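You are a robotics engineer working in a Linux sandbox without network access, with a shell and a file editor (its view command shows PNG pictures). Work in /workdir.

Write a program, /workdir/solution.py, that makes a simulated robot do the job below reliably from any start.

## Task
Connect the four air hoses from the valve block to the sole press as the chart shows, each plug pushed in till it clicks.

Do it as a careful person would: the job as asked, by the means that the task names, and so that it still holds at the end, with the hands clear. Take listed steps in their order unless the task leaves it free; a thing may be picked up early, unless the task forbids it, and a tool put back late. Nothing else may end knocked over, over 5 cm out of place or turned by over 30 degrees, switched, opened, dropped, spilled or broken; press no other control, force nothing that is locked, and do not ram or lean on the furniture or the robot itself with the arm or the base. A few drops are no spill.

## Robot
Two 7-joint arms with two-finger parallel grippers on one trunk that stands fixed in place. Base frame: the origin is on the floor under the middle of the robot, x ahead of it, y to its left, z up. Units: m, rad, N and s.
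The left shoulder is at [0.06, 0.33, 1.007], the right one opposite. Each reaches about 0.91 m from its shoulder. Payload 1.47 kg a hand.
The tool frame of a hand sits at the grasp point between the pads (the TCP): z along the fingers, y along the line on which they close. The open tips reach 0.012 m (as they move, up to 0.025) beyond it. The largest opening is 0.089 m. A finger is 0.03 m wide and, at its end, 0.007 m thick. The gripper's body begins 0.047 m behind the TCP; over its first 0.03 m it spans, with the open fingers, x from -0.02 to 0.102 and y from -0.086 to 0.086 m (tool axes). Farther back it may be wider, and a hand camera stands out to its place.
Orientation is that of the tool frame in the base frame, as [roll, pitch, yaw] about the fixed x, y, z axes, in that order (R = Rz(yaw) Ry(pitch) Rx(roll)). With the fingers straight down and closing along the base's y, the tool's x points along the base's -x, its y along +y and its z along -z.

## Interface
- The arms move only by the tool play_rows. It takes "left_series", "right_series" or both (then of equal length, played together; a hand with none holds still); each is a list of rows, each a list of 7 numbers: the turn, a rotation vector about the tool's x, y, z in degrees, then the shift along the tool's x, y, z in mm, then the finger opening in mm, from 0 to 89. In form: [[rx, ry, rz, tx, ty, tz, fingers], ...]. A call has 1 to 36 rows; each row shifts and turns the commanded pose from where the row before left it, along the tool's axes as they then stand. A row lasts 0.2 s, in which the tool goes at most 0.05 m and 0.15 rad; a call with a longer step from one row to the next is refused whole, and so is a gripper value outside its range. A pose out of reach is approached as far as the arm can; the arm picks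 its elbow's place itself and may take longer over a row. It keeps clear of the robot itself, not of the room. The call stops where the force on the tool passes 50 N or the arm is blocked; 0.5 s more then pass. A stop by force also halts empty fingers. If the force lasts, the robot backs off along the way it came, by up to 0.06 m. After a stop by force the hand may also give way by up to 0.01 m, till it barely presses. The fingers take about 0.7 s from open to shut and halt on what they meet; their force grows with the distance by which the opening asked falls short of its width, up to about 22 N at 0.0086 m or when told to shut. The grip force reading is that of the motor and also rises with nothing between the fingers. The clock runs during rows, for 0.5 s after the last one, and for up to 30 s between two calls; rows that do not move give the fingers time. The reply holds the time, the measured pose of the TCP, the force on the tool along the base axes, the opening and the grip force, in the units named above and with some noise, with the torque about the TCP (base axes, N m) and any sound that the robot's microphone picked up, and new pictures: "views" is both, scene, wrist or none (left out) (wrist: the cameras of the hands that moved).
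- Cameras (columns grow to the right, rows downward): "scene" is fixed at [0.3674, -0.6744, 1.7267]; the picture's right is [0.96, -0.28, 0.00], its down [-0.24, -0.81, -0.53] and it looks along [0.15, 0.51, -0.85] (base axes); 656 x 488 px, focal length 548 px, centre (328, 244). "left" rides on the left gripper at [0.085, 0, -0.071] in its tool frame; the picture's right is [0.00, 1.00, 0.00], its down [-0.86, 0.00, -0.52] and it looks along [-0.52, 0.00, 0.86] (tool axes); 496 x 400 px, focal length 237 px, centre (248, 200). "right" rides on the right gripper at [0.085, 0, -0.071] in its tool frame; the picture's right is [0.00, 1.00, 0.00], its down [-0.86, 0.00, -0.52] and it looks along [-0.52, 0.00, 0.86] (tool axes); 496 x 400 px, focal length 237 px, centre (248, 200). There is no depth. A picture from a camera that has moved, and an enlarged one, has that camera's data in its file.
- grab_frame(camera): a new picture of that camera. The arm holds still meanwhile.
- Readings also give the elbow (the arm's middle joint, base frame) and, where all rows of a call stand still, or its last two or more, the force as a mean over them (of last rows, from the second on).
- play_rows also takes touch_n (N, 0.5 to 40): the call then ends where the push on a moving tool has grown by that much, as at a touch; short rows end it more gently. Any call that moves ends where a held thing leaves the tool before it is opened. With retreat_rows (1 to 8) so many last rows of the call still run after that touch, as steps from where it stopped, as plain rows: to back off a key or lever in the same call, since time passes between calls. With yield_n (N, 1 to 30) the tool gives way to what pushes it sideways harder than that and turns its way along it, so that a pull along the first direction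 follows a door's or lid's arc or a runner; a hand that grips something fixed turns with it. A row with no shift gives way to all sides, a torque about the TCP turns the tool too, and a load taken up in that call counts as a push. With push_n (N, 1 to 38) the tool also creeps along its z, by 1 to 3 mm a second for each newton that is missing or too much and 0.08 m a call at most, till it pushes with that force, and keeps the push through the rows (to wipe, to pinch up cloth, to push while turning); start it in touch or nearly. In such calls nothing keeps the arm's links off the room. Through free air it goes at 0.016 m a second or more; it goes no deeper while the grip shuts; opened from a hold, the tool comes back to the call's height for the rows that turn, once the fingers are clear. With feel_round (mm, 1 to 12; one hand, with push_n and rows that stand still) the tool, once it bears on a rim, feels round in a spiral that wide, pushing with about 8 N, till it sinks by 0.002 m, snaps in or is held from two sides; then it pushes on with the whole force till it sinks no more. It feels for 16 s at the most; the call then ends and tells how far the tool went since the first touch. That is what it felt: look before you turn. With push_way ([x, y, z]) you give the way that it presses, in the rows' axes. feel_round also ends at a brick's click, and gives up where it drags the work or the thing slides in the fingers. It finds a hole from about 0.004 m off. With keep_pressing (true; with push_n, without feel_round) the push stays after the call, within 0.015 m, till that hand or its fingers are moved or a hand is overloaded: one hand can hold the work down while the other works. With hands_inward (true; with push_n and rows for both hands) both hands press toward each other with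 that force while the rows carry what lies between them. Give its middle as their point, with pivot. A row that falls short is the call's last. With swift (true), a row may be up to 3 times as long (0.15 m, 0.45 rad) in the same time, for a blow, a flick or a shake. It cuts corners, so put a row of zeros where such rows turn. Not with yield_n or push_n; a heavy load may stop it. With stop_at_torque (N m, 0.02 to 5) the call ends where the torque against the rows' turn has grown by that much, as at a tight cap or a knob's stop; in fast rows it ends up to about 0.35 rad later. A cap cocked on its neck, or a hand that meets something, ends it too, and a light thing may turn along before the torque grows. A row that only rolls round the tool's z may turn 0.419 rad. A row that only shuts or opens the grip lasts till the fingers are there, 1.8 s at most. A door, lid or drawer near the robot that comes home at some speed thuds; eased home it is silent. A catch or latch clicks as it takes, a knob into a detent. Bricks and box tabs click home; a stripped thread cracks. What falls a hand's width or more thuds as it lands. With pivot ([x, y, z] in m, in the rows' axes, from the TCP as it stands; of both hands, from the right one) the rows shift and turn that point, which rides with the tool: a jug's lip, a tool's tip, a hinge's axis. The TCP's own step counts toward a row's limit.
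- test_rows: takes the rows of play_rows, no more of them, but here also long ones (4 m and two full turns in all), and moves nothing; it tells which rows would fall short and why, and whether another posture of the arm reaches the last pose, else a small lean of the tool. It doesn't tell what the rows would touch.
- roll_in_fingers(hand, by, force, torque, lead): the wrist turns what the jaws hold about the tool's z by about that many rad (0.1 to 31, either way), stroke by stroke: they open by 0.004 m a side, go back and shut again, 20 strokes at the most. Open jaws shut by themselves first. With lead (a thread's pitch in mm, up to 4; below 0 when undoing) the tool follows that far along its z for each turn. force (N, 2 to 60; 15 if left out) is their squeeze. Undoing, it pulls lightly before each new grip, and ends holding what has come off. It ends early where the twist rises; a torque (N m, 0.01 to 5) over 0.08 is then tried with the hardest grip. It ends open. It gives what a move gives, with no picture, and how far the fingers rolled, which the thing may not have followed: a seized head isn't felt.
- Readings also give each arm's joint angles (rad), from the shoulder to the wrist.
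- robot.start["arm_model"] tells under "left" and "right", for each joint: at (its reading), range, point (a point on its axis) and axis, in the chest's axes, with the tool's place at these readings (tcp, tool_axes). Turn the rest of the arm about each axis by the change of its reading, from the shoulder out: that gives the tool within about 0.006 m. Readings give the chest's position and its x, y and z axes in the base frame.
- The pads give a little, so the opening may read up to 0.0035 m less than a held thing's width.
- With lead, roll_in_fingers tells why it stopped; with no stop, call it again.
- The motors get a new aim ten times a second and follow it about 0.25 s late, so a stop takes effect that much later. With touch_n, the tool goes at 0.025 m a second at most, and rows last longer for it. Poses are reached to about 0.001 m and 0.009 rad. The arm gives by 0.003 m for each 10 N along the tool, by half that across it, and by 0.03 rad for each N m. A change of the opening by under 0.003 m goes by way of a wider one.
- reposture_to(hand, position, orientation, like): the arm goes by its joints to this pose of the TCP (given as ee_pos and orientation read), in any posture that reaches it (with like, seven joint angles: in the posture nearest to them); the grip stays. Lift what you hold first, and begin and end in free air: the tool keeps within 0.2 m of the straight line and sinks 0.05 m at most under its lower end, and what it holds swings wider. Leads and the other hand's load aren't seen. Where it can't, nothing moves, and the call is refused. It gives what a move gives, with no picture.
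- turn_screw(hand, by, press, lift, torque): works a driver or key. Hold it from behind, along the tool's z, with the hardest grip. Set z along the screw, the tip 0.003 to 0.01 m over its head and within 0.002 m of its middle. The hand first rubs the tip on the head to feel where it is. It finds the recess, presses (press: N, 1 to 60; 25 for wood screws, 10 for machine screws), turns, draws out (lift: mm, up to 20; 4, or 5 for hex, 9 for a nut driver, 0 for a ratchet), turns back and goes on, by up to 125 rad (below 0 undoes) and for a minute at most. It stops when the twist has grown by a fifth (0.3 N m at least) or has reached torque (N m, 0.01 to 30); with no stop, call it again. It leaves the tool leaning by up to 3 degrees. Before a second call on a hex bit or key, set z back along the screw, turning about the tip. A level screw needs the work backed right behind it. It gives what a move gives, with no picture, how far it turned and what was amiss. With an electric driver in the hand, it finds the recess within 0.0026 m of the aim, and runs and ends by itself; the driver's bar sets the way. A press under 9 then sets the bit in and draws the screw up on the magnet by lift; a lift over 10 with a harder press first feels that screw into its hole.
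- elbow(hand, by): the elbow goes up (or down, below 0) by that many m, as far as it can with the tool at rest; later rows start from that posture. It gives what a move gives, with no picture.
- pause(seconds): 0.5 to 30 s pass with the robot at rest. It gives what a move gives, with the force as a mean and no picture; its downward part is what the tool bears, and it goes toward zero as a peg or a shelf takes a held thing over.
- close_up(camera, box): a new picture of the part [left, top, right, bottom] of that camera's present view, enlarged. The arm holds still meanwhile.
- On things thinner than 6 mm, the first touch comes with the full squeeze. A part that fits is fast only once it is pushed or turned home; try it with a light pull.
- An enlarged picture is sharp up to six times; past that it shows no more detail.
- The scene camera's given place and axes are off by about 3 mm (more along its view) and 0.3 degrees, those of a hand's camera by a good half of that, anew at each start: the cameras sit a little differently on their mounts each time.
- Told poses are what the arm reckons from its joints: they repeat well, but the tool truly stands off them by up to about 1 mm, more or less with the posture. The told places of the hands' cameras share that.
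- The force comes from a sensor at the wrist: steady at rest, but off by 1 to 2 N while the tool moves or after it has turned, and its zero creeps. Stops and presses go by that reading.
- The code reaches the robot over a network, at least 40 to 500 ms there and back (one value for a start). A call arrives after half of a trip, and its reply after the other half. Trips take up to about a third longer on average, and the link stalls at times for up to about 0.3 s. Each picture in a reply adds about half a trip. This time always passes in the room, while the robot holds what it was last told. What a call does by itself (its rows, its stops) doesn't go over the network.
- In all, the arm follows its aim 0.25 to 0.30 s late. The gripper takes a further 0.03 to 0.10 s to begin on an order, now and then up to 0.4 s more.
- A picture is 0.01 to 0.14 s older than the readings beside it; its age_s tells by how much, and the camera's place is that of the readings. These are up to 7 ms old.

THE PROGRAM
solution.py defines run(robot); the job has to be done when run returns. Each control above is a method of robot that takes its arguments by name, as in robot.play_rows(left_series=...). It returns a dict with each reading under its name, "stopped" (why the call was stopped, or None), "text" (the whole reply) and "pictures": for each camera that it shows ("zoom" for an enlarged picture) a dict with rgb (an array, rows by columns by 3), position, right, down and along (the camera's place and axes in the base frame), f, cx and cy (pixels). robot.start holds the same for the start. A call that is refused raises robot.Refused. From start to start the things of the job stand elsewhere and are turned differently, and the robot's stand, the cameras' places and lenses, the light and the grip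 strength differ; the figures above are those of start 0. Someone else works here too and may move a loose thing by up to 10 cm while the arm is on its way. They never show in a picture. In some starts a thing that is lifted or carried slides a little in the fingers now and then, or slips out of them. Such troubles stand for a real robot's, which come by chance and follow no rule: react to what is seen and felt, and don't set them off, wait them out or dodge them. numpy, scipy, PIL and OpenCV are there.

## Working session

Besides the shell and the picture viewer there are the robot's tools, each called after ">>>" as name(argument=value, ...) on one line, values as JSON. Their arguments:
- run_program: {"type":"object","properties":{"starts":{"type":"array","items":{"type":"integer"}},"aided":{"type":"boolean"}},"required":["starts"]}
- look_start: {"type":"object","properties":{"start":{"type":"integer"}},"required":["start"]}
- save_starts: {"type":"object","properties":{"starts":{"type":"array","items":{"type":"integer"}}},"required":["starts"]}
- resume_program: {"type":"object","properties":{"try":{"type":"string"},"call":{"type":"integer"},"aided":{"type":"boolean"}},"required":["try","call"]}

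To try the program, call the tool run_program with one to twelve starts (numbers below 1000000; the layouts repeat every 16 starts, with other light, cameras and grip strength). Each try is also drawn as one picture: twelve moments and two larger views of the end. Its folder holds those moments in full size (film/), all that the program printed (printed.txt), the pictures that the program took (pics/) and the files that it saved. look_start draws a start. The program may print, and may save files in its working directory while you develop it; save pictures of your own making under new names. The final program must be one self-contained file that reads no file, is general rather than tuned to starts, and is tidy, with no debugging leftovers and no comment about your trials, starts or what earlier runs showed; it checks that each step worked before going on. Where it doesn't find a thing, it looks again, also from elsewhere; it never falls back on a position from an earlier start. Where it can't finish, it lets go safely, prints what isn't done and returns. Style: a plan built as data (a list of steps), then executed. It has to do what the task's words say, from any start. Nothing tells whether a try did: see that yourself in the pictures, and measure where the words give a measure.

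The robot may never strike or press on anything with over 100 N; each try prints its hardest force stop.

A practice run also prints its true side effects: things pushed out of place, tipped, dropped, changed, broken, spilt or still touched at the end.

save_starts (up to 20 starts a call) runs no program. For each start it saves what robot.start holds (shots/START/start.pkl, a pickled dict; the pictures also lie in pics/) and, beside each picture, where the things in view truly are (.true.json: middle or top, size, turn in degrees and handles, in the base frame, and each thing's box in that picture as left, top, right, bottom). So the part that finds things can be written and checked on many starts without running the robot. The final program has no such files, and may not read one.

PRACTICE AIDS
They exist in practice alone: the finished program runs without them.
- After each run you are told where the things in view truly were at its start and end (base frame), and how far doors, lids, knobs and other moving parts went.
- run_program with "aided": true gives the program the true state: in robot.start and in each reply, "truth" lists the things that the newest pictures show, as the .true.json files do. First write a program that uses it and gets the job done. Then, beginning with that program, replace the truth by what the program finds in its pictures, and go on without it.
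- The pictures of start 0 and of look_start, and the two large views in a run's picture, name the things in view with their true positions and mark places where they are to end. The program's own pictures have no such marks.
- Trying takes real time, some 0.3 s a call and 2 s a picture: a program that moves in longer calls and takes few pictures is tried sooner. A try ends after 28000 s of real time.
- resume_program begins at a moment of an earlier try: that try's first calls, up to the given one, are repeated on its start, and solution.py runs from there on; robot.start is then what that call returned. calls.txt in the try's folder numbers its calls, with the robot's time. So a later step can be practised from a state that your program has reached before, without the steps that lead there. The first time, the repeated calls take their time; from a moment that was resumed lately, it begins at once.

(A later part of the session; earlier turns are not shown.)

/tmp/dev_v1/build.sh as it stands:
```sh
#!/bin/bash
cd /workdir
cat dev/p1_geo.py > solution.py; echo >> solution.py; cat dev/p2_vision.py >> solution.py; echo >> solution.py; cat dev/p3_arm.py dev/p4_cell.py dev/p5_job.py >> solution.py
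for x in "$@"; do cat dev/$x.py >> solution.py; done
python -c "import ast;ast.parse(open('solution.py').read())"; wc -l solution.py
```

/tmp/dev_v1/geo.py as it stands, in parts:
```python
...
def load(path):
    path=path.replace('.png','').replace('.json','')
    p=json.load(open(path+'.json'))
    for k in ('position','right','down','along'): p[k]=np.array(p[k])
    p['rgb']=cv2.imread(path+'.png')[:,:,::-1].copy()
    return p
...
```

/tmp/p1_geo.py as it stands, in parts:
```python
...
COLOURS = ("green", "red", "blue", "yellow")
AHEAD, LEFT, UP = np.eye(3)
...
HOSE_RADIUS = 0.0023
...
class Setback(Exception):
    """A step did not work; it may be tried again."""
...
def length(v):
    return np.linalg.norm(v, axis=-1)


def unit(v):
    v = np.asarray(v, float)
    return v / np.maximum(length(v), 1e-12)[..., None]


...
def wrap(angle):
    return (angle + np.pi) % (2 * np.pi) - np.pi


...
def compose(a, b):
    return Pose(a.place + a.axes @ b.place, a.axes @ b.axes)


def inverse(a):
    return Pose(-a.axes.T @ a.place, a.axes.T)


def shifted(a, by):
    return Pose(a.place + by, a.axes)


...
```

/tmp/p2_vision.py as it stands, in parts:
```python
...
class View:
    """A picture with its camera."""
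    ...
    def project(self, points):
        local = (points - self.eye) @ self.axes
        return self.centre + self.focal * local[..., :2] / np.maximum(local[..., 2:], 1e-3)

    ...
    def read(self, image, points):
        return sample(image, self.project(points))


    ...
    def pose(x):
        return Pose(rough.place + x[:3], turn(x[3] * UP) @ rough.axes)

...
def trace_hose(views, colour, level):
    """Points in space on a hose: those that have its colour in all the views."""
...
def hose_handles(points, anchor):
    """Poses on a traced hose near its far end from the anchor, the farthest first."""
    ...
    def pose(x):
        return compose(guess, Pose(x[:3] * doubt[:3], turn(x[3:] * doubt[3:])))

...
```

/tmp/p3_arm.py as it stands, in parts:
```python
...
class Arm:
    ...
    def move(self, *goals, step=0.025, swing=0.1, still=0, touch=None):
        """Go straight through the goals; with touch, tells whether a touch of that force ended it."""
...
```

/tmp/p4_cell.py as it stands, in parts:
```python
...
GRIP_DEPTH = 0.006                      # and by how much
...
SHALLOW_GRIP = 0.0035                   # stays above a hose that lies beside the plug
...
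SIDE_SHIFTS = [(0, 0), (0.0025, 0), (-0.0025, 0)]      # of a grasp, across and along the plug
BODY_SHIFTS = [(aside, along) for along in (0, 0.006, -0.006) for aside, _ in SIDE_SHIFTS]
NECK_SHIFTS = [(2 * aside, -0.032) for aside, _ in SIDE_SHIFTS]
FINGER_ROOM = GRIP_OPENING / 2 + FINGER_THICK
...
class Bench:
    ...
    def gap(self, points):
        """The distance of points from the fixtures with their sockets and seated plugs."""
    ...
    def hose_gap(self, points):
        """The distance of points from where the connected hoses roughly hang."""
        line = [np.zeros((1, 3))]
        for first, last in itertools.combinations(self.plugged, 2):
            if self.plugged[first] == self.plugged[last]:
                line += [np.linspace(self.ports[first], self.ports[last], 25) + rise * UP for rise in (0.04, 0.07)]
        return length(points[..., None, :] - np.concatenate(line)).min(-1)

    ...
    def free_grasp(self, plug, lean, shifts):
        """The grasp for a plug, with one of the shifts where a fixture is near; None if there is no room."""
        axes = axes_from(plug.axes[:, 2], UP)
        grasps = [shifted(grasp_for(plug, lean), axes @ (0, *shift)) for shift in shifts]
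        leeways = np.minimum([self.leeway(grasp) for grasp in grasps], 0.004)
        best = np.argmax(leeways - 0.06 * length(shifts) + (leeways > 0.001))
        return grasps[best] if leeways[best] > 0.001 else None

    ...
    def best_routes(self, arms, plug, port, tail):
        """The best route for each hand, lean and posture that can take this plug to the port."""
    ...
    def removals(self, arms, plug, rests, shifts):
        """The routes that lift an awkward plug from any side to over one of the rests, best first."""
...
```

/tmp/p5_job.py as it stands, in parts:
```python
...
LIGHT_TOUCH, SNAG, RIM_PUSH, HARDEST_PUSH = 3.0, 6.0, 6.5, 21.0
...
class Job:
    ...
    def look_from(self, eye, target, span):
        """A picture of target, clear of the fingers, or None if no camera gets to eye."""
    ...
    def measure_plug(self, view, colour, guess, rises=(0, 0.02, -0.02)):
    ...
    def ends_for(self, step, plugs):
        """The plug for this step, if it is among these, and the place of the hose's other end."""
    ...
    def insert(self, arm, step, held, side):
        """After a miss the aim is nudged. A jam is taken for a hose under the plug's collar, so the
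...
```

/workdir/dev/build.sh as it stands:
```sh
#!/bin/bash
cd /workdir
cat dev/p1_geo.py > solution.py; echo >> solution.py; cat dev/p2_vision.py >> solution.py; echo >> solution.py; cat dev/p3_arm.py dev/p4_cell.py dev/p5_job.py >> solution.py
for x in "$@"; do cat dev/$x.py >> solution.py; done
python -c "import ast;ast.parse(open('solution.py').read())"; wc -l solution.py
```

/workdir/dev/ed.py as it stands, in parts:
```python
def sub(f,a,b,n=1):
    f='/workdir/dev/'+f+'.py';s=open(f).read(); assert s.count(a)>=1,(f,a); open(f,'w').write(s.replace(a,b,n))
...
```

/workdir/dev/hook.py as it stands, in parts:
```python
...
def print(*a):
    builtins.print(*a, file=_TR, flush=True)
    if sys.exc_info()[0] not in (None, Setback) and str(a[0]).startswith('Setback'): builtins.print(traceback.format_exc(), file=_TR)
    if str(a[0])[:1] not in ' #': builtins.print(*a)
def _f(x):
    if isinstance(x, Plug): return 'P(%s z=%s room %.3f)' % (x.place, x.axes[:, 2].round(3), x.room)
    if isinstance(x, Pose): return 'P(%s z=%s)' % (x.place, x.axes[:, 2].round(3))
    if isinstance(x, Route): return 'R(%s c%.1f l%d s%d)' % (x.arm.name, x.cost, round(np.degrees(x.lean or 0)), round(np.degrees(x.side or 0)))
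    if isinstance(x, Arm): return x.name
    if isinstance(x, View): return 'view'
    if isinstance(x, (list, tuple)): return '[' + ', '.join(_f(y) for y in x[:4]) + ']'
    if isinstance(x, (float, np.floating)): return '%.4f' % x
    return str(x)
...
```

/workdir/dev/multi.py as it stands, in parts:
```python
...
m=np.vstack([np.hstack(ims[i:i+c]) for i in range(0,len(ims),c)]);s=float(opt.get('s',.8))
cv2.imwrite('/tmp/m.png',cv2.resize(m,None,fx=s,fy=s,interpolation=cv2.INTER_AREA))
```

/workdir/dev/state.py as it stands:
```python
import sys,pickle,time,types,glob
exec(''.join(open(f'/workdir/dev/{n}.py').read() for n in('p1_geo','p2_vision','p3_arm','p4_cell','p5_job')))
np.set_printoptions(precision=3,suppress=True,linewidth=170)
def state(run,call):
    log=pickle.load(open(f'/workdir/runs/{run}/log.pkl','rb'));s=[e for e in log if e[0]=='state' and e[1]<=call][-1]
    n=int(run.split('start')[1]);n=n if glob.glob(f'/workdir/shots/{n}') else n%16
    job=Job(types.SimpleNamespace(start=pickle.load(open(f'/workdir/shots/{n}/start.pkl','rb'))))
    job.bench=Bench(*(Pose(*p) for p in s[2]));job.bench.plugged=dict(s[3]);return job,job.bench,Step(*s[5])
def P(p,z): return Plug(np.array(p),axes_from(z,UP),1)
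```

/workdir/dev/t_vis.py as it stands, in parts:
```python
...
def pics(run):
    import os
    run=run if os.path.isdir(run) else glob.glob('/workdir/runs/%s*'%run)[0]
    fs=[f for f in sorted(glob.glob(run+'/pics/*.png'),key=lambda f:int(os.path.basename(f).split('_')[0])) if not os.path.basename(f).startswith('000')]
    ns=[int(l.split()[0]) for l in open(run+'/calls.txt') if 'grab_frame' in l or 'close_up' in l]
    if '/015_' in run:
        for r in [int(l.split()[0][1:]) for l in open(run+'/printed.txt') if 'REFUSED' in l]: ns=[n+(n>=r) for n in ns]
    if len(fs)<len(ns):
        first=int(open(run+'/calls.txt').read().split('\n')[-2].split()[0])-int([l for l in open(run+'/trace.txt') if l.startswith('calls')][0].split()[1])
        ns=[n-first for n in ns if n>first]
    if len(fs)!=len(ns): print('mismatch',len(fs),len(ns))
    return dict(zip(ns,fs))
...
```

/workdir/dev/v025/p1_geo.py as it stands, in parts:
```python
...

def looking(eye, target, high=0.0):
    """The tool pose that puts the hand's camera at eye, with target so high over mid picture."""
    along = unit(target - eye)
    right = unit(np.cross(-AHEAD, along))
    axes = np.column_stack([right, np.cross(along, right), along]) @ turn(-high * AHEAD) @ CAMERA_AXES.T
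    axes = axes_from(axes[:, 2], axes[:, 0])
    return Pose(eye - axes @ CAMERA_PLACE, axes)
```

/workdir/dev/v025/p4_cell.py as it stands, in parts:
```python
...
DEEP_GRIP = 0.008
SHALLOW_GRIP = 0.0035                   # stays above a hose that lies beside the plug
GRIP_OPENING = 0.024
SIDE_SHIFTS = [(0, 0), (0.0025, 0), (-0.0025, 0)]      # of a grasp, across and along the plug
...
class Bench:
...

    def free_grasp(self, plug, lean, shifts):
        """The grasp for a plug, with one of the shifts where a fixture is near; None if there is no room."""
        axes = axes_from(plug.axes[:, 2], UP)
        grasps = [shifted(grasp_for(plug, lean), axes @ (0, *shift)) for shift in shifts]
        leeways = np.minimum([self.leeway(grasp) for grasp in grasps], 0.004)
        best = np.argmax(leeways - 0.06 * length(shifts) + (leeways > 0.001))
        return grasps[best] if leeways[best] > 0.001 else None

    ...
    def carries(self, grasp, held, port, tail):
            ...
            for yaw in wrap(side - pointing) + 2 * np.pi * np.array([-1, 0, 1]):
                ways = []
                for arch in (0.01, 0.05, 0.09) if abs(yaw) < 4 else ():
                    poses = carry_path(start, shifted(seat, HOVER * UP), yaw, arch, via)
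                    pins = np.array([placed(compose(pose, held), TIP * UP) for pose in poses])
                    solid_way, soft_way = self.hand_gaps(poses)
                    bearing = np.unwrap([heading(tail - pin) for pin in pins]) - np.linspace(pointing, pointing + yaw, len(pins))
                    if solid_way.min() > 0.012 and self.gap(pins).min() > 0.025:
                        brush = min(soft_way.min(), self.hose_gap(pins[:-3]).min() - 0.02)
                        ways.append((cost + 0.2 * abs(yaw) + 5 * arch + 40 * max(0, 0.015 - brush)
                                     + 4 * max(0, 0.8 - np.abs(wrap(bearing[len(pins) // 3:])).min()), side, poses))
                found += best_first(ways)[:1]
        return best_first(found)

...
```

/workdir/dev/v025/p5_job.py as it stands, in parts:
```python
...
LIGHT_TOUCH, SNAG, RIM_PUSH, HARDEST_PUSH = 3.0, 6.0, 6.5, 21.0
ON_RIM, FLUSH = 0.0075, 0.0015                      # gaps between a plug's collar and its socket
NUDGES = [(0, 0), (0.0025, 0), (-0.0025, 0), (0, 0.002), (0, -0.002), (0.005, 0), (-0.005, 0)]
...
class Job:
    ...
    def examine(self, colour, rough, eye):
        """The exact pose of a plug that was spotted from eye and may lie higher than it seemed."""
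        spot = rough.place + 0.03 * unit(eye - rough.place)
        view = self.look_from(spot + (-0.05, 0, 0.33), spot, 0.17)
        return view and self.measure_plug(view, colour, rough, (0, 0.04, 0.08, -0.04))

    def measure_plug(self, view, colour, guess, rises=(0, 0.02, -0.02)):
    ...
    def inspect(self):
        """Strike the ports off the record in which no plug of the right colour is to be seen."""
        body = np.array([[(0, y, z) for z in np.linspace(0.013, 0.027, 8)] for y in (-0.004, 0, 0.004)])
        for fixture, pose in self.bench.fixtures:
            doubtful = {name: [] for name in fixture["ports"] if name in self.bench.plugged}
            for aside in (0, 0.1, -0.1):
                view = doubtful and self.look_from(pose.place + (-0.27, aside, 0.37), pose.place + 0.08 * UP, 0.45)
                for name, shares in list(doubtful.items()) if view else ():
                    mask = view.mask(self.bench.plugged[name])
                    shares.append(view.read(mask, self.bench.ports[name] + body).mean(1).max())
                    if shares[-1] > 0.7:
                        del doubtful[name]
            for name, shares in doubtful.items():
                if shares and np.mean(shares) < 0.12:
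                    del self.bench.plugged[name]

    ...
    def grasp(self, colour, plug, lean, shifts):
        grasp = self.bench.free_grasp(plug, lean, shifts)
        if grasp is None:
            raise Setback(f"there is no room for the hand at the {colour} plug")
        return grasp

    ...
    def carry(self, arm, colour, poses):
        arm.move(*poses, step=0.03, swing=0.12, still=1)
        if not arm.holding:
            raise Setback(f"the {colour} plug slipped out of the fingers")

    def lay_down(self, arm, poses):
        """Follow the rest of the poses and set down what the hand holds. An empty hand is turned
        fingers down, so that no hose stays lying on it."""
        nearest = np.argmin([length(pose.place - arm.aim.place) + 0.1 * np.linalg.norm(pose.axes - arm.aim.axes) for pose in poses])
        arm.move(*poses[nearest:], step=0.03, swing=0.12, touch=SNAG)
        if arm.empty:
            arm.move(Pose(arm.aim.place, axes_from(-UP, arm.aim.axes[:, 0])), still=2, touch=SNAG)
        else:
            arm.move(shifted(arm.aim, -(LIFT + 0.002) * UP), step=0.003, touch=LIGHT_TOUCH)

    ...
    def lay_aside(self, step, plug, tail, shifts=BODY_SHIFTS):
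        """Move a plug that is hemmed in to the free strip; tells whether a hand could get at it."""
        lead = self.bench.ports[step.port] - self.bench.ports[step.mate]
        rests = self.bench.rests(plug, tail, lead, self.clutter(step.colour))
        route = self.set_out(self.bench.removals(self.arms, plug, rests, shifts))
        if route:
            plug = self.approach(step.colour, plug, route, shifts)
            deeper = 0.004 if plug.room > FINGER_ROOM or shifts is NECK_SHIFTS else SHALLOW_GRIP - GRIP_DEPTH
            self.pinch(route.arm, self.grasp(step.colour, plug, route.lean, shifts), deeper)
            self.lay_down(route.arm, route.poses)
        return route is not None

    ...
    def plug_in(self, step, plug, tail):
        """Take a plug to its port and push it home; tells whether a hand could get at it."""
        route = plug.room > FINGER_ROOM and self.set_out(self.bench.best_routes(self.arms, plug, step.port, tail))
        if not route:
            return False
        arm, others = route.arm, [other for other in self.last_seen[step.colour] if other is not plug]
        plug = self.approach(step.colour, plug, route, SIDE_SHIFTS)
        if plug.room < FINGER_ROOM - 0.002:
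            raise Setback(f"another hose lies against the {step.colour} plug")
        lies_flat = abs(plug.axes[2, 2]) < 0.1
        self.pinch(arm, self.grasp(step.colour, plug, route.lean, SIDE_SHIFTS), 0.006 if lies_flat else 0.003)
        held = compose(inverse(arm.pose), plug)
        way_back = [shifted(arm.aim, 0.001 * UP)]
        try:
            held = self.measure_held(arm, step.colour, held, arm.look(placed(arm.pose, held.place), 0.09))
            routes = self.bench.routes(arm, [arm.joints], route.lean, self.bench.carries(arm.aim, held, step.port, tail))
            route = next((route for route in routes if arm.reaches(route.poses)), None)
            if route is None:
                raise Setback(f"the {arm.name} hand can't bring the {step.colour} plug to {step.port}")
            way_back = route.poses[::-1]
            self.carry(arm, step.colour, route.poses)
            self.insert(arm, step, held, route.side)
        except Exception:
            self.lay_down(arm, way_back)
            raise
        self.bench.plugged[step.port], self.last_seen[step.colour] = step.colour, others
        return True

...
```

```bash
cd /workdir; cat dev/ed.py; python - <<'E'
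import sys; sys.path.insert(0,'dev')
from ed import *
sub('p5_job','np.linspace(0.013, 0.027, 8)','np.linspace(0.018, 0.029, 8)')
sub('p5_job','if shares[-1] > 0.7:','if shares[-1] > 0.65:')
sub('p5_job','''        arm.move(*poses, step=0.03, swing=0.12, still=1)
        if not arm.holding:
            raise Setback(f"the {colour} plug slipped out of the fingers")
''','''        """Bring a held plug through the poses; where a hose holds the hand back, go back and over it."""
        for tug in TUGS:
            caught = arm.move(*poses, step=0.03, swing=0.12, still=1, touch=tug)
            if not arm.holding:
                raise Setback(f"the {colour} plug slipped out of the fingers")
            if not caught:
                return
            rest = poses[max(0, nearest(poses, arm.aim) - 4):]
            rises = np.minimum(0.05, 0.02 * np.arange(len(rest)))[::-1]
            poses = rest[:1] + [shifted(pose, rise * UP) for pose, rise in zip(rest, rises)]
        raise Setback(f"the {colour} hose is caught")
''')
sub('p5_job','''        nearest = np.argmin([length(pose.place - arm.aim.place) + 0.1 * np.linalg.norm(pose.axes - arm.aim.axes) for pose in poses])
        arm.move(*poses[nearest:], step=0.03, swing=0.12, touch=SNAG)
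''','''        arm.move(*poses[nearest(poses, arm.aim):], step=0.03, swing=0.12, touch=SNAG)
''')
sub('p1_geo','''def looking(eye''','''def nearest(poses, pose):
    """The index of the one among the poses that is most like this one."""
    return np.argmin([length(other.place - pose.place) + 0.1 * np.linalg.norm(other.axes - pose.axes)
                      for other in poses])


def looking(eye''')
sub('p5_job','''ON_RIM, FLUSH =''','''TUGS = (7.0, 9.0, 12.0)                             # too weak to pull a seated plug out
ON_RIM, FLUSH =''')
sub('p5_job','''        held = compose(inverse(arm.pose), plug)
        way_back''','''        if not arm.holding:
            raise Setback(f"the fingers have no good hold of the {step.colour} plug")
        held = compose(inverse(arm.pose), plug)
        way_back''')
sub('p5_job','''        view = self.look_from(spot + (-0.05, 0, 0.33), spot, 0.17)
        return view and self.measure_plug(view, colour, rough, (0, 0.04, 0.08, -0.04))
''','''        for over in ((-0.05, 0, 0.33), (-0.18, 0.03, 0.31), (0.04, -0.04, 0.34)):
            view = self.look_from(spot + over, spot, 0.17)
            plug = view and self.measure_plug(view, colour, rough, (0, 0.04, 0.08, -0.04))
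            if plug:
                return plug
        return None
''')
sub('p5_job','''        grasp = self.bench.free_grasp(plug, lean, shifts)
''','''        """The grasp for a plug that the hand is on its way to; from here on the fingers feel their way."""
        grasp = self.bench.free_grasp(plug, lean, shifts, least=-0.002)
''')
sub('p4_cell','def free_grasp(self, plug, lean, shifts):','def free_grasp(self, plug, lean, shifts, least=0.001):')
sub('p4_cell','return grasps[best] if leeways[best] > 0.001 else None','return grasps[best] if leeways[best] > least else None')
sub('p5_job','''            deeper = 0.004 if plug.room > FINGER_ROOM or shifts is NECK_SHIFTS else SHALLOW_GRIP - GRIP_DEPTH
''','''            deeper = 0.004
            if plug.room < FINGER_ROOM and shifts is BODY_SHIFTS:      # stay above the hose beside it
                deeper = np.clip(plug.place[2] - GRIP_DEPTH - self.bench.level - 1.7 * HOSE_RADIUS, -0.0025, deeper)
''')
sub('p4_cell','''SHALLOW_GRIP = 0.0035                   # stays above a hose that lies beside the plug
''','')
sub('p4_cell','''                        brush = min(soft_way.min(), self.hose_gap(pins[:-3]).min() - 0.02)
                        ways.append((cost + 0.2 * abs(yaw) + 5 * arch + 40 * max(0, 0.015 - brush)
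                                     + 4 * max(0, 0.8 - np.abs(wrap(bearing[len(pins) // 3:])).min()), side, poses))
''','''                        brush = np.maximum(0, [0.015 - soft_way, 0.04 - self.hose_gap(pins)]).max(0)[:-2].sum()
                        kink = max(0, 0.8 - np.abs(wrap(bearing[len(pins) // 3:])).min())
                        ways.append((cost + 0.2 * abs(yaw) + 5 * arch + 10 * brush + 4 * kink, side, poses))
''')
E
cat > dev/t_arch.py <<'E'
import sys,re; sys.path.insert(0,'dev')
from state import *
for run in sys.argv[1:]:
    L=open(f'runs/{run}/trace.txt').read().split('\n');call=None
    for i,l in enumerate(L):
        if 'STEP' in l: call=int(l.split()[0][1:])
        if 'best_routes -> [R' in l:
            job,b,step=state(run,call)
            fp=[x for x in L[:i] if 'find_plugs' in x][-1]
            ps=[P(np.array(a.split(),float),np.array(z.split(),float)) for a,z in re.findall(r'P\(\[(.*?)\] z=\[(.*?)\]',fp)]
            plug,tail=job.ends_for(step,ps);r=b.best_routes(job.arms,plug,step.port,tail)
            print(run,step[:2],l.split('->')[1][:26],'=>',r and (r[0].arm.name,round(r[0].cost,1),round(np.degrees(r[0].lean)),round(np.degrees(r[0].side)),'arch %.2f'%(max(p.place[2] for p in r[0].poses)-r[0].poses[-1].place[2])))
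E
OMP_NUM_THREADS=1 python dev/t_arch.py 026_start42 025_start17 025_start19 026_start28
```

```text
def sub(f,a,b,n=1):
    f='/workdir/dev/'+f+'.py';s=open(f).read(); assert s.count(a)>=1,(f,a); open(f,'w').write(s.replace(a,b,n))
def swap(f,a,b,new):
    """replace from the start of a up to (not including) b"""
    f='/workdir/dev/'+f+'.py';s=open(f).read();i=s.index(a);j=s.index(b,i+1) if b else len(s);open(f,'w').write(s[:i]+new+s[j:])
026_start42 ('yellow', 'OUTER')  [R(right c1.0 l45 s230)] => ('right', np.float64(1.0), 45, 230, 'arch 0.01')
026_start42 ('yellow', '4')  [R(right c1.3 l45 s160),  => ('right', np.float64(1.3), 45, 160, 'arch 0.01')
026_start42 ('blue', 'TOE')  [R(right c2.1 l53 s230)] => ('right', np.float64(2.1), 53, 230, 'arch 0.01')
026_start42 ('blue', '3')  [R(right c1.0 l45 s170),  => ('right', np.float64(1.0), 45, 170, 'arch 0.01')
026_start42 ('red', '2')  [R(left c1.1 l45 s110)] => ('left', np.float64(1.1), 45, 110, 'arch 0.01')
026_start42 ('red', 'HEEL')  [R(right c3.7 l45 s210)] => ('right', np.float64(3.4), 45, 260, 'arch 0.09')
026_start42 ('red', 'HEEL')  [R(left c3.9 l45 s200), R => ('left', np.float64(3.8), 45, 200, 'arch 0.09')
026_start42 ('green', '1')  [R(left c1.5 l45 s130)] => ('left', np.float64(1.5), 45, 130, 'arch 0.01')
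026_start42 ('green', 'INNER')  [R(right c4.6 l45 s200)] => ('right', np.float64(4.4), 45, 200, 'arch 0.09')
026_start42 ('green', 'INNER')  [R(right c5.2 l45 s200),  => ('right', np.float64(4.9), 45, 200, 'arch 0.09')
025_start17 ('yellow', 'OUTER')  [R(right c1.1 l45 s230),  => ('right', np.float64(1.1), 45, 230, 'arch 0.01')
025_start17 ('yellow', '4')  [R(right c1.0 l45 s150),  => ('right', np.float64(1.0), 45, 150, 'arch 0.01')
025_start17 ('blue', 'TOE')  [R(right c1.3 l45 s220),  => ('right', np.float64(1.3), 45, 220, 'arch 0.01')
025_start17 ('blue', '3')  [R(right c1.2 l45 s170),  => ('right', np.float64(1.2), 45, 170, 'arch 0.01')
025_start17 ('red', '2')  [R(left c1.1 l45 s130)] => ('left', np.float64(1.1), 45, 130, 'arch 0.01')
025_start17 ('red', 'HEEL')  [R(right c4.5 l45 s210),  => ('right', np.float64(4.3), 45, 210, 'arch 0.09')
025_start17 ('green', 'INNER')  [R(right c4.3 l45 s200)] => ('right', np.float64(4.3), 45, 200, 'arch 0.09')
025_start17 ('green', '1')  [R(right c0.9 l45 s180),  => ('right', np.float64(0.9), 45, 180, 'arch 0.01')
025_start19 ('yellow', 'OUTER')  [R(right c1.1 l45 s250),  => ('right', np.float64(1.1), 45, 250, 'arch 0.01')
025_start19 ('yellow', '4')  [R(left c2.4 l45 s140)] => ('left', np.float64(2.4), 45, 140, 'arch 0.01')
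025_start19 ('blue', '3')  [R(left c1.3 l45 s140), R => ('left', np.float64(1.3), 45, 140, 'arch 0.01')
025_start19 ('blue', 'TOE')  [R(right c1.0 l45 s230),  => ('right', np.float64(1.0), 45, 230, 'arch 0.01')
025_start19 ('red', '2')  [R(left c1.1 l45 s140), R => ('left', np.float64(1.1), 45, 140, 'arch 0.01')
025_start19 ('red', 'HEEL')  [R(left c3.1 l45 s210), R => ('left', np.float64(2.9), 45, 230, 'arch 0.09')
025_start19 ('green', '1')  [R(left c0.9 l45 s150)] => ('left', np.float64(0.9), 45, 150, 'arch 0.01')
025_start19 ('green', 'INNER')  [R(left c5.5 l45 s190), R => ('left', np.float64(8.0), 53, 200, 'arch 0.09')
025_start19 ('green', 'INNER')  [R(left c4.9 l45 s190), R => ('left', np.float64(4.9), 45, 190, 'arch 0.09')
025_start19 ('green', 'INNER')  [R(left c4.5 l45 s190), R => ('left', np.float64(4.5), 45, 190, 'arch 0.09')
026_start28 ('yellow', 'OUTER')  [R(right c1.1 l45 s240),  => ('right', np.float64(1.1), 45, 240, 'arch 0.01')
026_start28 ('yellow', '4')  [R(right c1.2 l45 s170),  => ('right', np.float64(1.2), 45, 170, 'arch 0.01')
026_start28 ('blue', 'TOE')  [R(right c1.1 l45 s220)] => ('right', np.float64(1.1), 45, 220, 'arch 0.01')
026_start28 ('blue', '3')  [R(left c1.1 l45 s130), R => ('left', np.float64(1.1), 45, 130, 'arch 0.01')
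026_start28 ('red', '2')  [R(left c1.2 l45 s140), R => ('left', np.float64(1.2), 45, 140, 'arch 0.01')
026_start28 ('red', 'HEEL')  [R(left c3.2 l45 s210)] => ('left', np.float64(3.1), 45, 210, 'arch 0.09')
026_start28 ('green', 'INNER')  [R(right c4.9 l45 s200)] => ('right', np.float64(4.9), 45, 200, 'arch 0.09')
026_start28 ('green', '1')  [R(left c1.8 l53 s150)] => ('left', np.float64(1.9), 53, 140, 'arch 0.01')
```

```bash
cd /workdir; python dev/mkres.py 026_start42 504 OUTER,4,TOE,3,INNER 6; bash dev/build.sh hook res
```

```text
1688 solution.py
```

>>> resume_program(try="026_start42", call=504)

```text
start 42: the program ran to its end; ended at 1039 s after 46 calls; force stops 0; side effects: none; picture: runs/029_start42/film.png
truly, at the start (base frame, m): green air hose middle [0.511, -0.036, 0.744]; green hose plug middle [0.488, 0.231, 0.747], turned 97.0 degrees; green hose plug middle [0.553, -0.3, 0.747], turned 27.0 degrees; red air hose middle [0.584, 0.066, 0.743]; red hose plug middle [0.601, 0.263, 0.747], turned -148.0 degrees; red hose plug middle [0.569, -0.131, 0.747], turned -125.0 degrees; blue air hose middle [0.531, -0.255, 0.745]; blue hose plug middle [0.47, 0.036, 0.747], turned 178.0 degrees; blue hose plug middle [0.586, -0.546, 0.747], turned 37.0 degrees; yellow air hose middle [0.53, -0.254, 0.749]; yellow hose plug middle [0.526, -0.048, 0.747], turned 179.0 degrees; yellow hose plug middle [0.557, -0.46, 0.747], turned 7.0 degrees
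truly, at the end (base frame, m): green air hose middle [0.704, -0.027, 0.857]; green hose plug middle [0.654, 0.188, 0.811], turned 9.0 degrees; green hose plug middle [0.8, -0.24, 0.826], turned 168.0 degrees; red air hose middle [0.717, 0.038, 0.868]; red hose plug middle [0.654, 0.14, 0.811], turned -71.0 degrees; red hose plug middle [0.71, -0.067, 0.826], turned -159.0 degrees; blue air hose middle [0.699, -0.14, 0.851]; blue hose plug middle [0.655, 0.089, 0.811], turned -131.0 degrees; blue hose plug middle [0.714, -0.383, 0.827], turned -11.0 degrees; yellow air hose middle [0.676, -0.112, 0.856]; yellow hose plug middle [0.655, 0.037, 0.812], turned 139.0 degrees; yellow hose plug middle [0.62, -0.24, 0.827], turned -2.0 degrees
left []
calls 46 clock 1038.9 real 94
```

```bash
cd /workdir; d=$(ls -d runs/* | tail -1); echo $d; grep -v "aim-pose\|supports" $d/trace.txt | cut -c1-180
```

```text
runs/029_start42
#0 t=0 STEP ('green', 'INNER', '1')
  #1 t=0 find_plugs green -> [P([ 0.5804 -0.1291  0.7468] z=[-0.766 -0.643  0.   ] room 1.000)]
  #1 t=0 best_routes -> []
  #1 t=0 plug_in -> False
#1 t=0 STEP ('green', 'INNER', '1')
  #4 t=941 measure_plug green -> P([ 0.5772 -0.132   0.7552] z=[-0.782 -0.547 -0.298] room 1.000)
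  #5 t=944 find_plugs green -> [P([ 0.5772 -0.132   0.7552] z=[-0.782 -0.547 -0.298] room 1.000)]
  #5 t=944 best_routes -> [R(right c4.9 l45 s200)]
  #8 t=951 measure_plug green -> P([ 0.5768 -0.1319  0.7519] z=[-0.792 -0.549 -0.266] room 1.000)
  #10 t=954 measure_plug green -> P([ 0.5769 -0.1321  0.7527] z=[-0.789 -0.542 -0.29 ] room 1.000)
   #15 grip right 0 [ 0.5753 -0.1335  0.772 ] w 0.0157 27.8 q [ 0.44  0.93 -0.06  1.19 -0.05  1.5   2.95]
  #16 t=962 measure_held -> P([-0.011  -0.0002  0.0158] z=[ 0.698 -0.011  0.716])
  #20 t=983 measure_held -> P([-0.012  -0.0001  0.0159] z=[0.572 0.003 0.82 ])
     socket [ 0.7992 -0.2386  0.8111] 0.9
  #22 t=986 measure_held -> P([-0.0128 -0.0001  0.017 ] z=[ 0.667 -0.006  0.745])
     socket [ 0.7991 -0.2387  0.8111] 0.82
  #22 t=986 line_up -> [[ 0.7991 -0.2387  0.8111], P([-0.0128 -0.0001  0.017 ] z=[ 0.667 -0.006  0.745])]
   #33 play_rows None HEARD snap []
  #36 t=1004 push -> True
  #36 t=1004 push_home -> home
  #36 t=1004 plug_in -> True
   #37 grip right 0.024 [ 0.7802 -0.2451  0.8342] w 0.024 0.1 q [-0.07  0.74  0.27  1.71  0.58  0.01  2.29]
  #45 t=1034 inspect -> None
left []
calls 46 clock 1038.9 real 94
```

```bash
cd /workdir; python dev/mkres.py 026_start42 504 OUTER,4,TOE,3,2,HEEL,1,INNER 1,7; sed -i "s/^TRIES = /_D['plugged']['INNER']='green'\nTRIES = /" dev/res.py; bash dev/build.sh hook res
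```

```text
1689 solution.py
```

>>> resume_program(try="026_start42", call=567)

```text
start 42: the program ran to its end; ended at 1323 s after 196 calls; force stops 0; side effects: none; picture: runs/030_start42/film.png
truly, at the start (base frame, m): green air hose middle [0.511, -0.036, 0.744]; green hose plug middle [0.488, 0.231, 0.747], turned 97.0 degrees; green hose plug middle [0.553, -0.3, 0.747], turned 27.0 degrees; red air hose middle [0.584, 0.066, 0.743]; red hose plug middle [0.601, 0.263, 0.747], turned -148.0 degrees; red hose plug middle [0.569, -0.131, 0.747], turned -125.0 degrees; blue air hose middle [0.531, -0.255, 0.745]; blue hose plug middle [0.47, 0.036, 0.747], turned 178.0 degrees; blue hose plug middle [0.586, -0.546, 0.747], turned 37.0 degrees; yellow air hose middle [0.53, -0.254, 0.749]; yellow hose plug middle [0.526, -0.048, 0.747], turned 179.0 degrees; yellow hose plug middle [0.557, -0.46, 0.747], turned 7.0 degrees
truly, at the end (base frame, m): green air hose middle [0.708, -0.027, 0.86]; green hose plug middle [0.654, 0.188, 0.811], turned 8.0 degrees; green hose plug middle [0.8, -0.24, 0.826], turned 152.0 degrees; red air hose middle [0.721, 0.039, 0.868]; red hose plug middle [0.654, 0.14, 0.811], turned -71.0 degrees; red hose plug middle [0.71, -0.067, 0.826], turned -160.0 degrees; blue air hose middle [0.736, -0.155, 0.849]; blue hose plug middle [0.655, 0.088, 0.811], turned -129.0 degrees; blue hose plug middle [0.715, -0.382, 0.827], turned -13.0 degrees; yellow air hose middle [0.737, -0.108, 0.854]; yellow hose plug middle [0.655, 0.039, 0.813], turned 135.0 degrees; yellow hose plug middle [0.796, -0.266, 0.799], turned 46.0 degrees
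Setback: no hand can get at the loose end of the yellow hose.
Setback: no hand can get at the loose end of the yellow hose.
Setback: no hand can get at the loose end of the yellow hose.
Setback: no hand can get at the loose end of the yellow hose.
Setback: no hand can get at the loose end of the yellow hose.
Setback: no hand can get at the loose end of the yellow hose.
left [Step(colour='yellow', port='OUTER', mate='4')]
calls 196 clock 1323.1 real 159
```

```bash
cd /workdir; d=$(ls -d runs/* | tail -1); echo $d; grep -v "aim-pose\|supports" $d/trace.txt | cut -c1-180
```

```text
runs/030_start42
  #10 t=1062 inspect -> None
#11 t=1064 STEP ('yellow', 'OUTER', '4')
  #17 t=1064 find_plugs yellow -> []
#17 t=1064 STEP ('yellow', 'OUTER', '4')
  #35 t=1088 measure_plug yellow -> None
  #37 t=1091 measure_plug yellow -> P([ 0.7951 -0.2635  0.8025] z=[-0.843 -0.351 -0.407] room 1.000)
  #38 t=1096 find_plugs yellow -> [P([ 0.7951 -0.2635  0.8025] z=[-0.843 -0.351 -0.407] room 1.000)]
  #38 t=1096 best_routes -> []
  #38 t=1096 plug_in -> False
  #38 t=1096 rests -> [P([ 0.5092 -0.2314  0.7466] z=[-0.158 -0.987 -0.   ]), P([ 0.5192 -0.2314  0.7466] z=[-0.147 -0.989 -0.   ]), P([ 0.4791 -0.2116  0.7466] z=[-0.204 -0.979 -0
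  #38 t=1096 removals -> []
  #38 t=1096 lay_aside -> False
  #38 t=1096 rests -> [P([ 0.5092 -0.2314  0.7466] z=[-0.158 -0.987 -0.   ]), P([ 0.5192 -0.2314  0.7466] z=[-0.147 -0.989 -0.   ]), P([ 0.4791 -0.2116  0.7466] z=[-0.204 -0.979 -0
  #38 t=1096 removals -> []
  #38 t=1096 lay_aside -> False
  #38 t=1096 strokes -> []
  #38 t=1096 rake -> False
  #45 t=1106 draw_out -> False
Setback: no hand can get at the loose end of the yellow hose.
#45 t=1106 STEP ('yellow', 'OUTER', '4')
  #64 t=1127 measure_plug yellow -> None
  #66 t=1131 measure_plug yellow -> P([ 0.796  -0.2629  0.8014] z=[-0.842 -0.348 -0.413] room 1.000)
  #67 t=1135 find_plugs yellow -> [P([ 0.796  -0.2629  0.8014] z=[-0.842 -0.348 -0.413] room 1.000)]
  #67 t=1135 best_routes -> []
  #67 t=1135 plug_in -> False
  #67 t=1135 rests -> [P([ 0.5092 -0.2314  0.7466] z=[-0.158 -0.987 -0.   ]), P([ 0.5192 -0.2314  0.7466] z=[-0.147 -0.989 -0.   ]), P([ 0.4791 -0.2116  0.7466] z=[-0.204 -0.979 -0
  #67 t=1135 removals -> []
  #67 t=1135 lay_aside -> False
  #67 t=1135 rests -> [P([ 0.5092 -0.2314  0.7466] z=[-0.158 -0.987 -0.   ]), P([ 0.5192 -0.2314  0.7466] z=[-0.147 -0.989 -0.   ]), P([ 0.4791 -0.2116  0.7466] z=[-0.204 -0.979 -0
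  #67 t=1135 removals -> []
  #67 t=1135 lay_aside -> False
  #67 t=1135 strokes -> []
  #67 t=1135 rake -> False
  #74 t=1145 draw_out -> False
Setback: no hand can get at the loose end of the yellow hose.
#74 t=1145 STEP ('yellow', 'OUTER', '4')
  #93 t=1167 measure_plug yellow -> None
  #95 t=1171 measure_plug yellow -> P([ 0.7951 -0.2635  0.8023] z=[-0.852 -0.35  -0.39 ] room 1.000)
  #96 t=1175 find_plugs yellow -> [P([ 0.7951 -0.2635  0.8023] z=[-0.852 -0.35  -0.39 ] room 1.000)]
  #96 t=1175 best_routes -> []
  #96 t=1175 plug_in -> False
  #96 t=1175 rests -> [P([ 0.5092 -0.2314  0.7466] z=[-0.158 -0.987 -0.   ]), P([ 0.5192 -0.2314  0.7466] z=[-0.147 -0.989 -0.   ]), P([ 0.4791 -0.2116  0.7466] z=[-0.204 -0.979 -0
  #96 t=1175 removals -> []
  #96 t=1175 lay_aside -> False
  #96 t=1175 rests -> [P([ 0.5092 -0.2314  0.7466] z=[-0.158 -0.987 -0.   ]), P([ 0.5192 -0.2314  0.7466] z=[-0.147 -0.989 -0.   ]), P([ 0.4791 -0.2116  0.7466] z=[-0.204 -0.979 -0
  #96 t=1175 removals -> []
  #96 t=1175 lay_aside -> False
  #96 t=1175 strokes -> []
  #96 t=1175 rake -> False
  #103 t=1186 draw_out -> False
Setback: no hand can get at the loose end of the yellow hose.
#103 t=1186 STEP ('yellow', 'OUTER', '4')
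  #122 t=1208 measure_plug yellow -> None
  #124 t=1212 measure_plug yellow -> P([ 0.8181 -0.2657  0.7619] z=[-0.608 -0.337 -0.719] room 1.000)
  #125 t=1216 find_plugs yellow -> [P([ 0.8181 -0.2657  0.7619] z=[-0.608 -0.337 -0.719] room 1.000)]
  #125 t=1216 best_routes -> []
  #125 t=1216 plug_in -> False
  #125 t=1216 rests -> [P([ 0.5094 -0.2514  0.7466] z=[-0.147 -0.989 -0.   ]), P([ 0.4994 -0.2515  0.7466] z=[-0.157 -0.988 -0.   ]), P([ 0.5092 -0.2314  0.7466] z=[-0.158 -0.987 -
  #125 t=1216 removals -> []
  #125 t=1216 lay_aside -> False
  #125 t=1216 rests -> [P([ 0.5094 -0.2514  0.7466] z=[-0.147 -0.989 -0.   ]), P([ 0.4994 -0.2515  0.7466] z=[-0.157 -0.988 -0.   ]), P([ 0.5092 -0.2314  0.7466] z=[-0.158 -0.987 -
  #125 t=1216 removals -> []
  #125 t=1216 lay_aside -> False
  #125 t=1216 strokes -> []
  #125 t=1216 rake -> False
  #132 t=1226 draw_out -> False
Setback: no hand can get at the loose end of the yellow hose.
#132 t=1226 STEP ('yellow', 'OUTER', '4')
  #151 t=1249 measure_plug yellow -> None
  #153 t=1252 measure_plug yellow -> P([ 0.7981 -0.2632  0.7985] z=[-0.803 -0.354 -0.478] room 1.000)
  #154 t=1256 find_plugs yellow -> [P([ 0.7981 -0.2632  0.7985] z=[-0.803 -0.354 -0.478] room 1.000)]
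  #154 t=1256 best_routes -> []
  #154 t=1256 plug_in -> False
  #154 t=1256 rests -> [P([ 0.5092 -0.2314  0.7466] z=[-0.158 -0.987 -0.   ]), P([ 0.5194 -0.2514  0.7466] z=[-0.137 -0.991 -0.   ]), P([ 0.4691 -0.2117  0.7466] z=[-0.215 -0.977 -
  #154 t=1256 removals -> []
  #154 t=1256 lay_aside -> False
  #154 t=1256 rests -> [P([ 0.5092 -0.2314  0.7466] z=[-0.158 -0.987 -0.   ]), P([ 0.5194 -0.2514  0.7466] z=[-0.137 -0.991 -0.   ]), P([ 0.4691 -0.2117  0.7466] z=[-0.215 -0.977 -
  #154 t=1256 removals -> []
  #154 t=1256 lay_aside -> False
  #154 t=1256 strokes -> []
  #154 t=1256 rake -> False
  #161 t=1267 draw_out -> False
Setback: no hand can get at the loose end of the yellow hose.
#161 t=1267 STEP ('yellow', 'OUTER', '4')
  #180 t=1288 measure_plug yellow -> None
  #182 t=1291 measure_plug yellow -> P([ 0.7951 -0.2634  0.8027] z=[-0.849 -0.348 -0.397] room 1.000)
  #183 t=1296 find_plugs yellow -> [P([ 0.7951 -0.2634  0.8027] z=[-0.849 -0.348 -0.397] room 1.000)]
  #183 t=1296 best_routes -> []
  #183 t=1296 plug_in -> False
  #183 t=1296 rests -> [P([ 0.5092 -0.2314  0.7466] z=[-0.158 -0.987 -0.   ]), P([ 0.5192 -0.2314  0.7466] z=[-0.147 -0.989 -0.   ]), P([ 0.4791 -0.2116  0.7466] z=[-0.204 -0.979 -
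  #183 t=1296 removals -> []
  #183 t=1296 lay_aside -> False
  #183 t=1296 rests -> [P([ 0.5092 -0.2314  0.7466] z=[-0.158 -0.987 -0.   ]), P([ 0.5192 -0.2314  0.7466] z=[-0.147 -0.989 -0.   ]), P([ 0.4791 -0.2116  0.7466] z=[-0.204 -0.979 -
  #183 t=1296 removals -> []
  #183 t=1296 lay_aside -> False
  #183 t=1296 strokes -> []
  #183 t=1296 rake -> False
  #190 t=1306 draw_out -> False
Setback: no hand can get at the loose end of the yellow hose.
  #195 t=1319 inspect -> None
left [Step(colour='yellow', port='OUTER', mate='4')]
calls 196 clock 1323.1 real 159
```

```bash
cd /workdir; cat > dev/t_draw.py <<'E'
import sys,re; sys.path.insert(0,'dev')
from t_vis import pics,load
from state import *
ims=[]
for a in sys.argv[1:]:
    run,call=a.split(':');call=int(call)
    job,bench,step=state(run,call);PP=pics('/workdir/runs/'+run)
    log=pickle.load(open(f'/workdir/runs/{run}/log.pkl','rb'));cal=[e for e in log if e[0]=='state'][0][4]
    ks=[k for k in PP if k<=call][-3:];shots=[load(PP[k]) for k in ks]
    tail=bench.ports[step.mate];lead=bench.ports[step.port]-tail
    views=[View(p,*cal[int(tail[1]+.5*lead[1]<0)]) for p in shots]
    hoses=[trace_hose(views,c,bench.level) for c in COLOURS];hoses=[p[bench.gap(p)>0.002] for p in hoses]
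    own,others=hoses.pop(COLOURS.index(step.colour)),np.concatenate(hoses)
    H=list(hose_handles(own,tail));print(a,len(own))
    for h in H:
        over=others[others[:,2]>h.place[2]-0.015]
        rests=bench.rests(h,tail,.15*unit(lead),others)
        print('  ',h.place,h.axes[:,2],'room %.3f'%length((over-h.place)[:,:2]).min(initial=1),[int(bench.free_grasp(h,l,SIDE_SHIFTS) is not None) for l in np.radians((88,-88,70,-70,50,-50,40))],len(bench.removals(job.arms,h,rests,SIDE_SHIFTS)))
    row=[]
    for v in views:
        im=np.clip(v.rgb[:,:,::-1],0,255).astype(np.uint8).copy()
        for u in v.project(own): cv2.circle(im,tuple(map(int,u)),1,(255,0,255),-1)
        for h in H: cv2.circle(im,tuple(map(int,v.project(h.place))),4,(255,255,0),1)
        row.append(im)
    ims.append(np.hstack(row))
cv2.imwrite('/tmp/m.png',np.vstack(ims))
E
OMP_NUM_THREADS=1 python dev/t_draw.py 030_start42:44 026_start30:344 026_start29:389
```

```text
030_start42:44 491
   [ 0.798 -0.224  0.854] [ 0.221 -0.975  0.   ] room 0.014 [0, 1, 1, 0, 1, 0, 1] 0
   [ 0.794 -0.213  0.853] [ 0.414 -0.91   0.   ] room 0.004 [1, 1, 1, 0, 1, 0, 1] 6
026_start30:344 518
   [ 0.573 -0.103  0.769] [ 0.426 -0.905  0.   ] room 0.005 [1, 1, 1, 1, 1, 1, 1] 45
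   [ 0.571 -0.098  0.77 ] [ 0.433 -0.902 -0.   ] room 0.002 [1, 1, 1, 1, 1, 1, 1] 51
   [ 0.566 -0.088  0.772] [ 0.461 -0.887 -0.   ] room 0.000 [1, 1, 1, 1, 1, 1, 1] 51
026_start29:389 287
```

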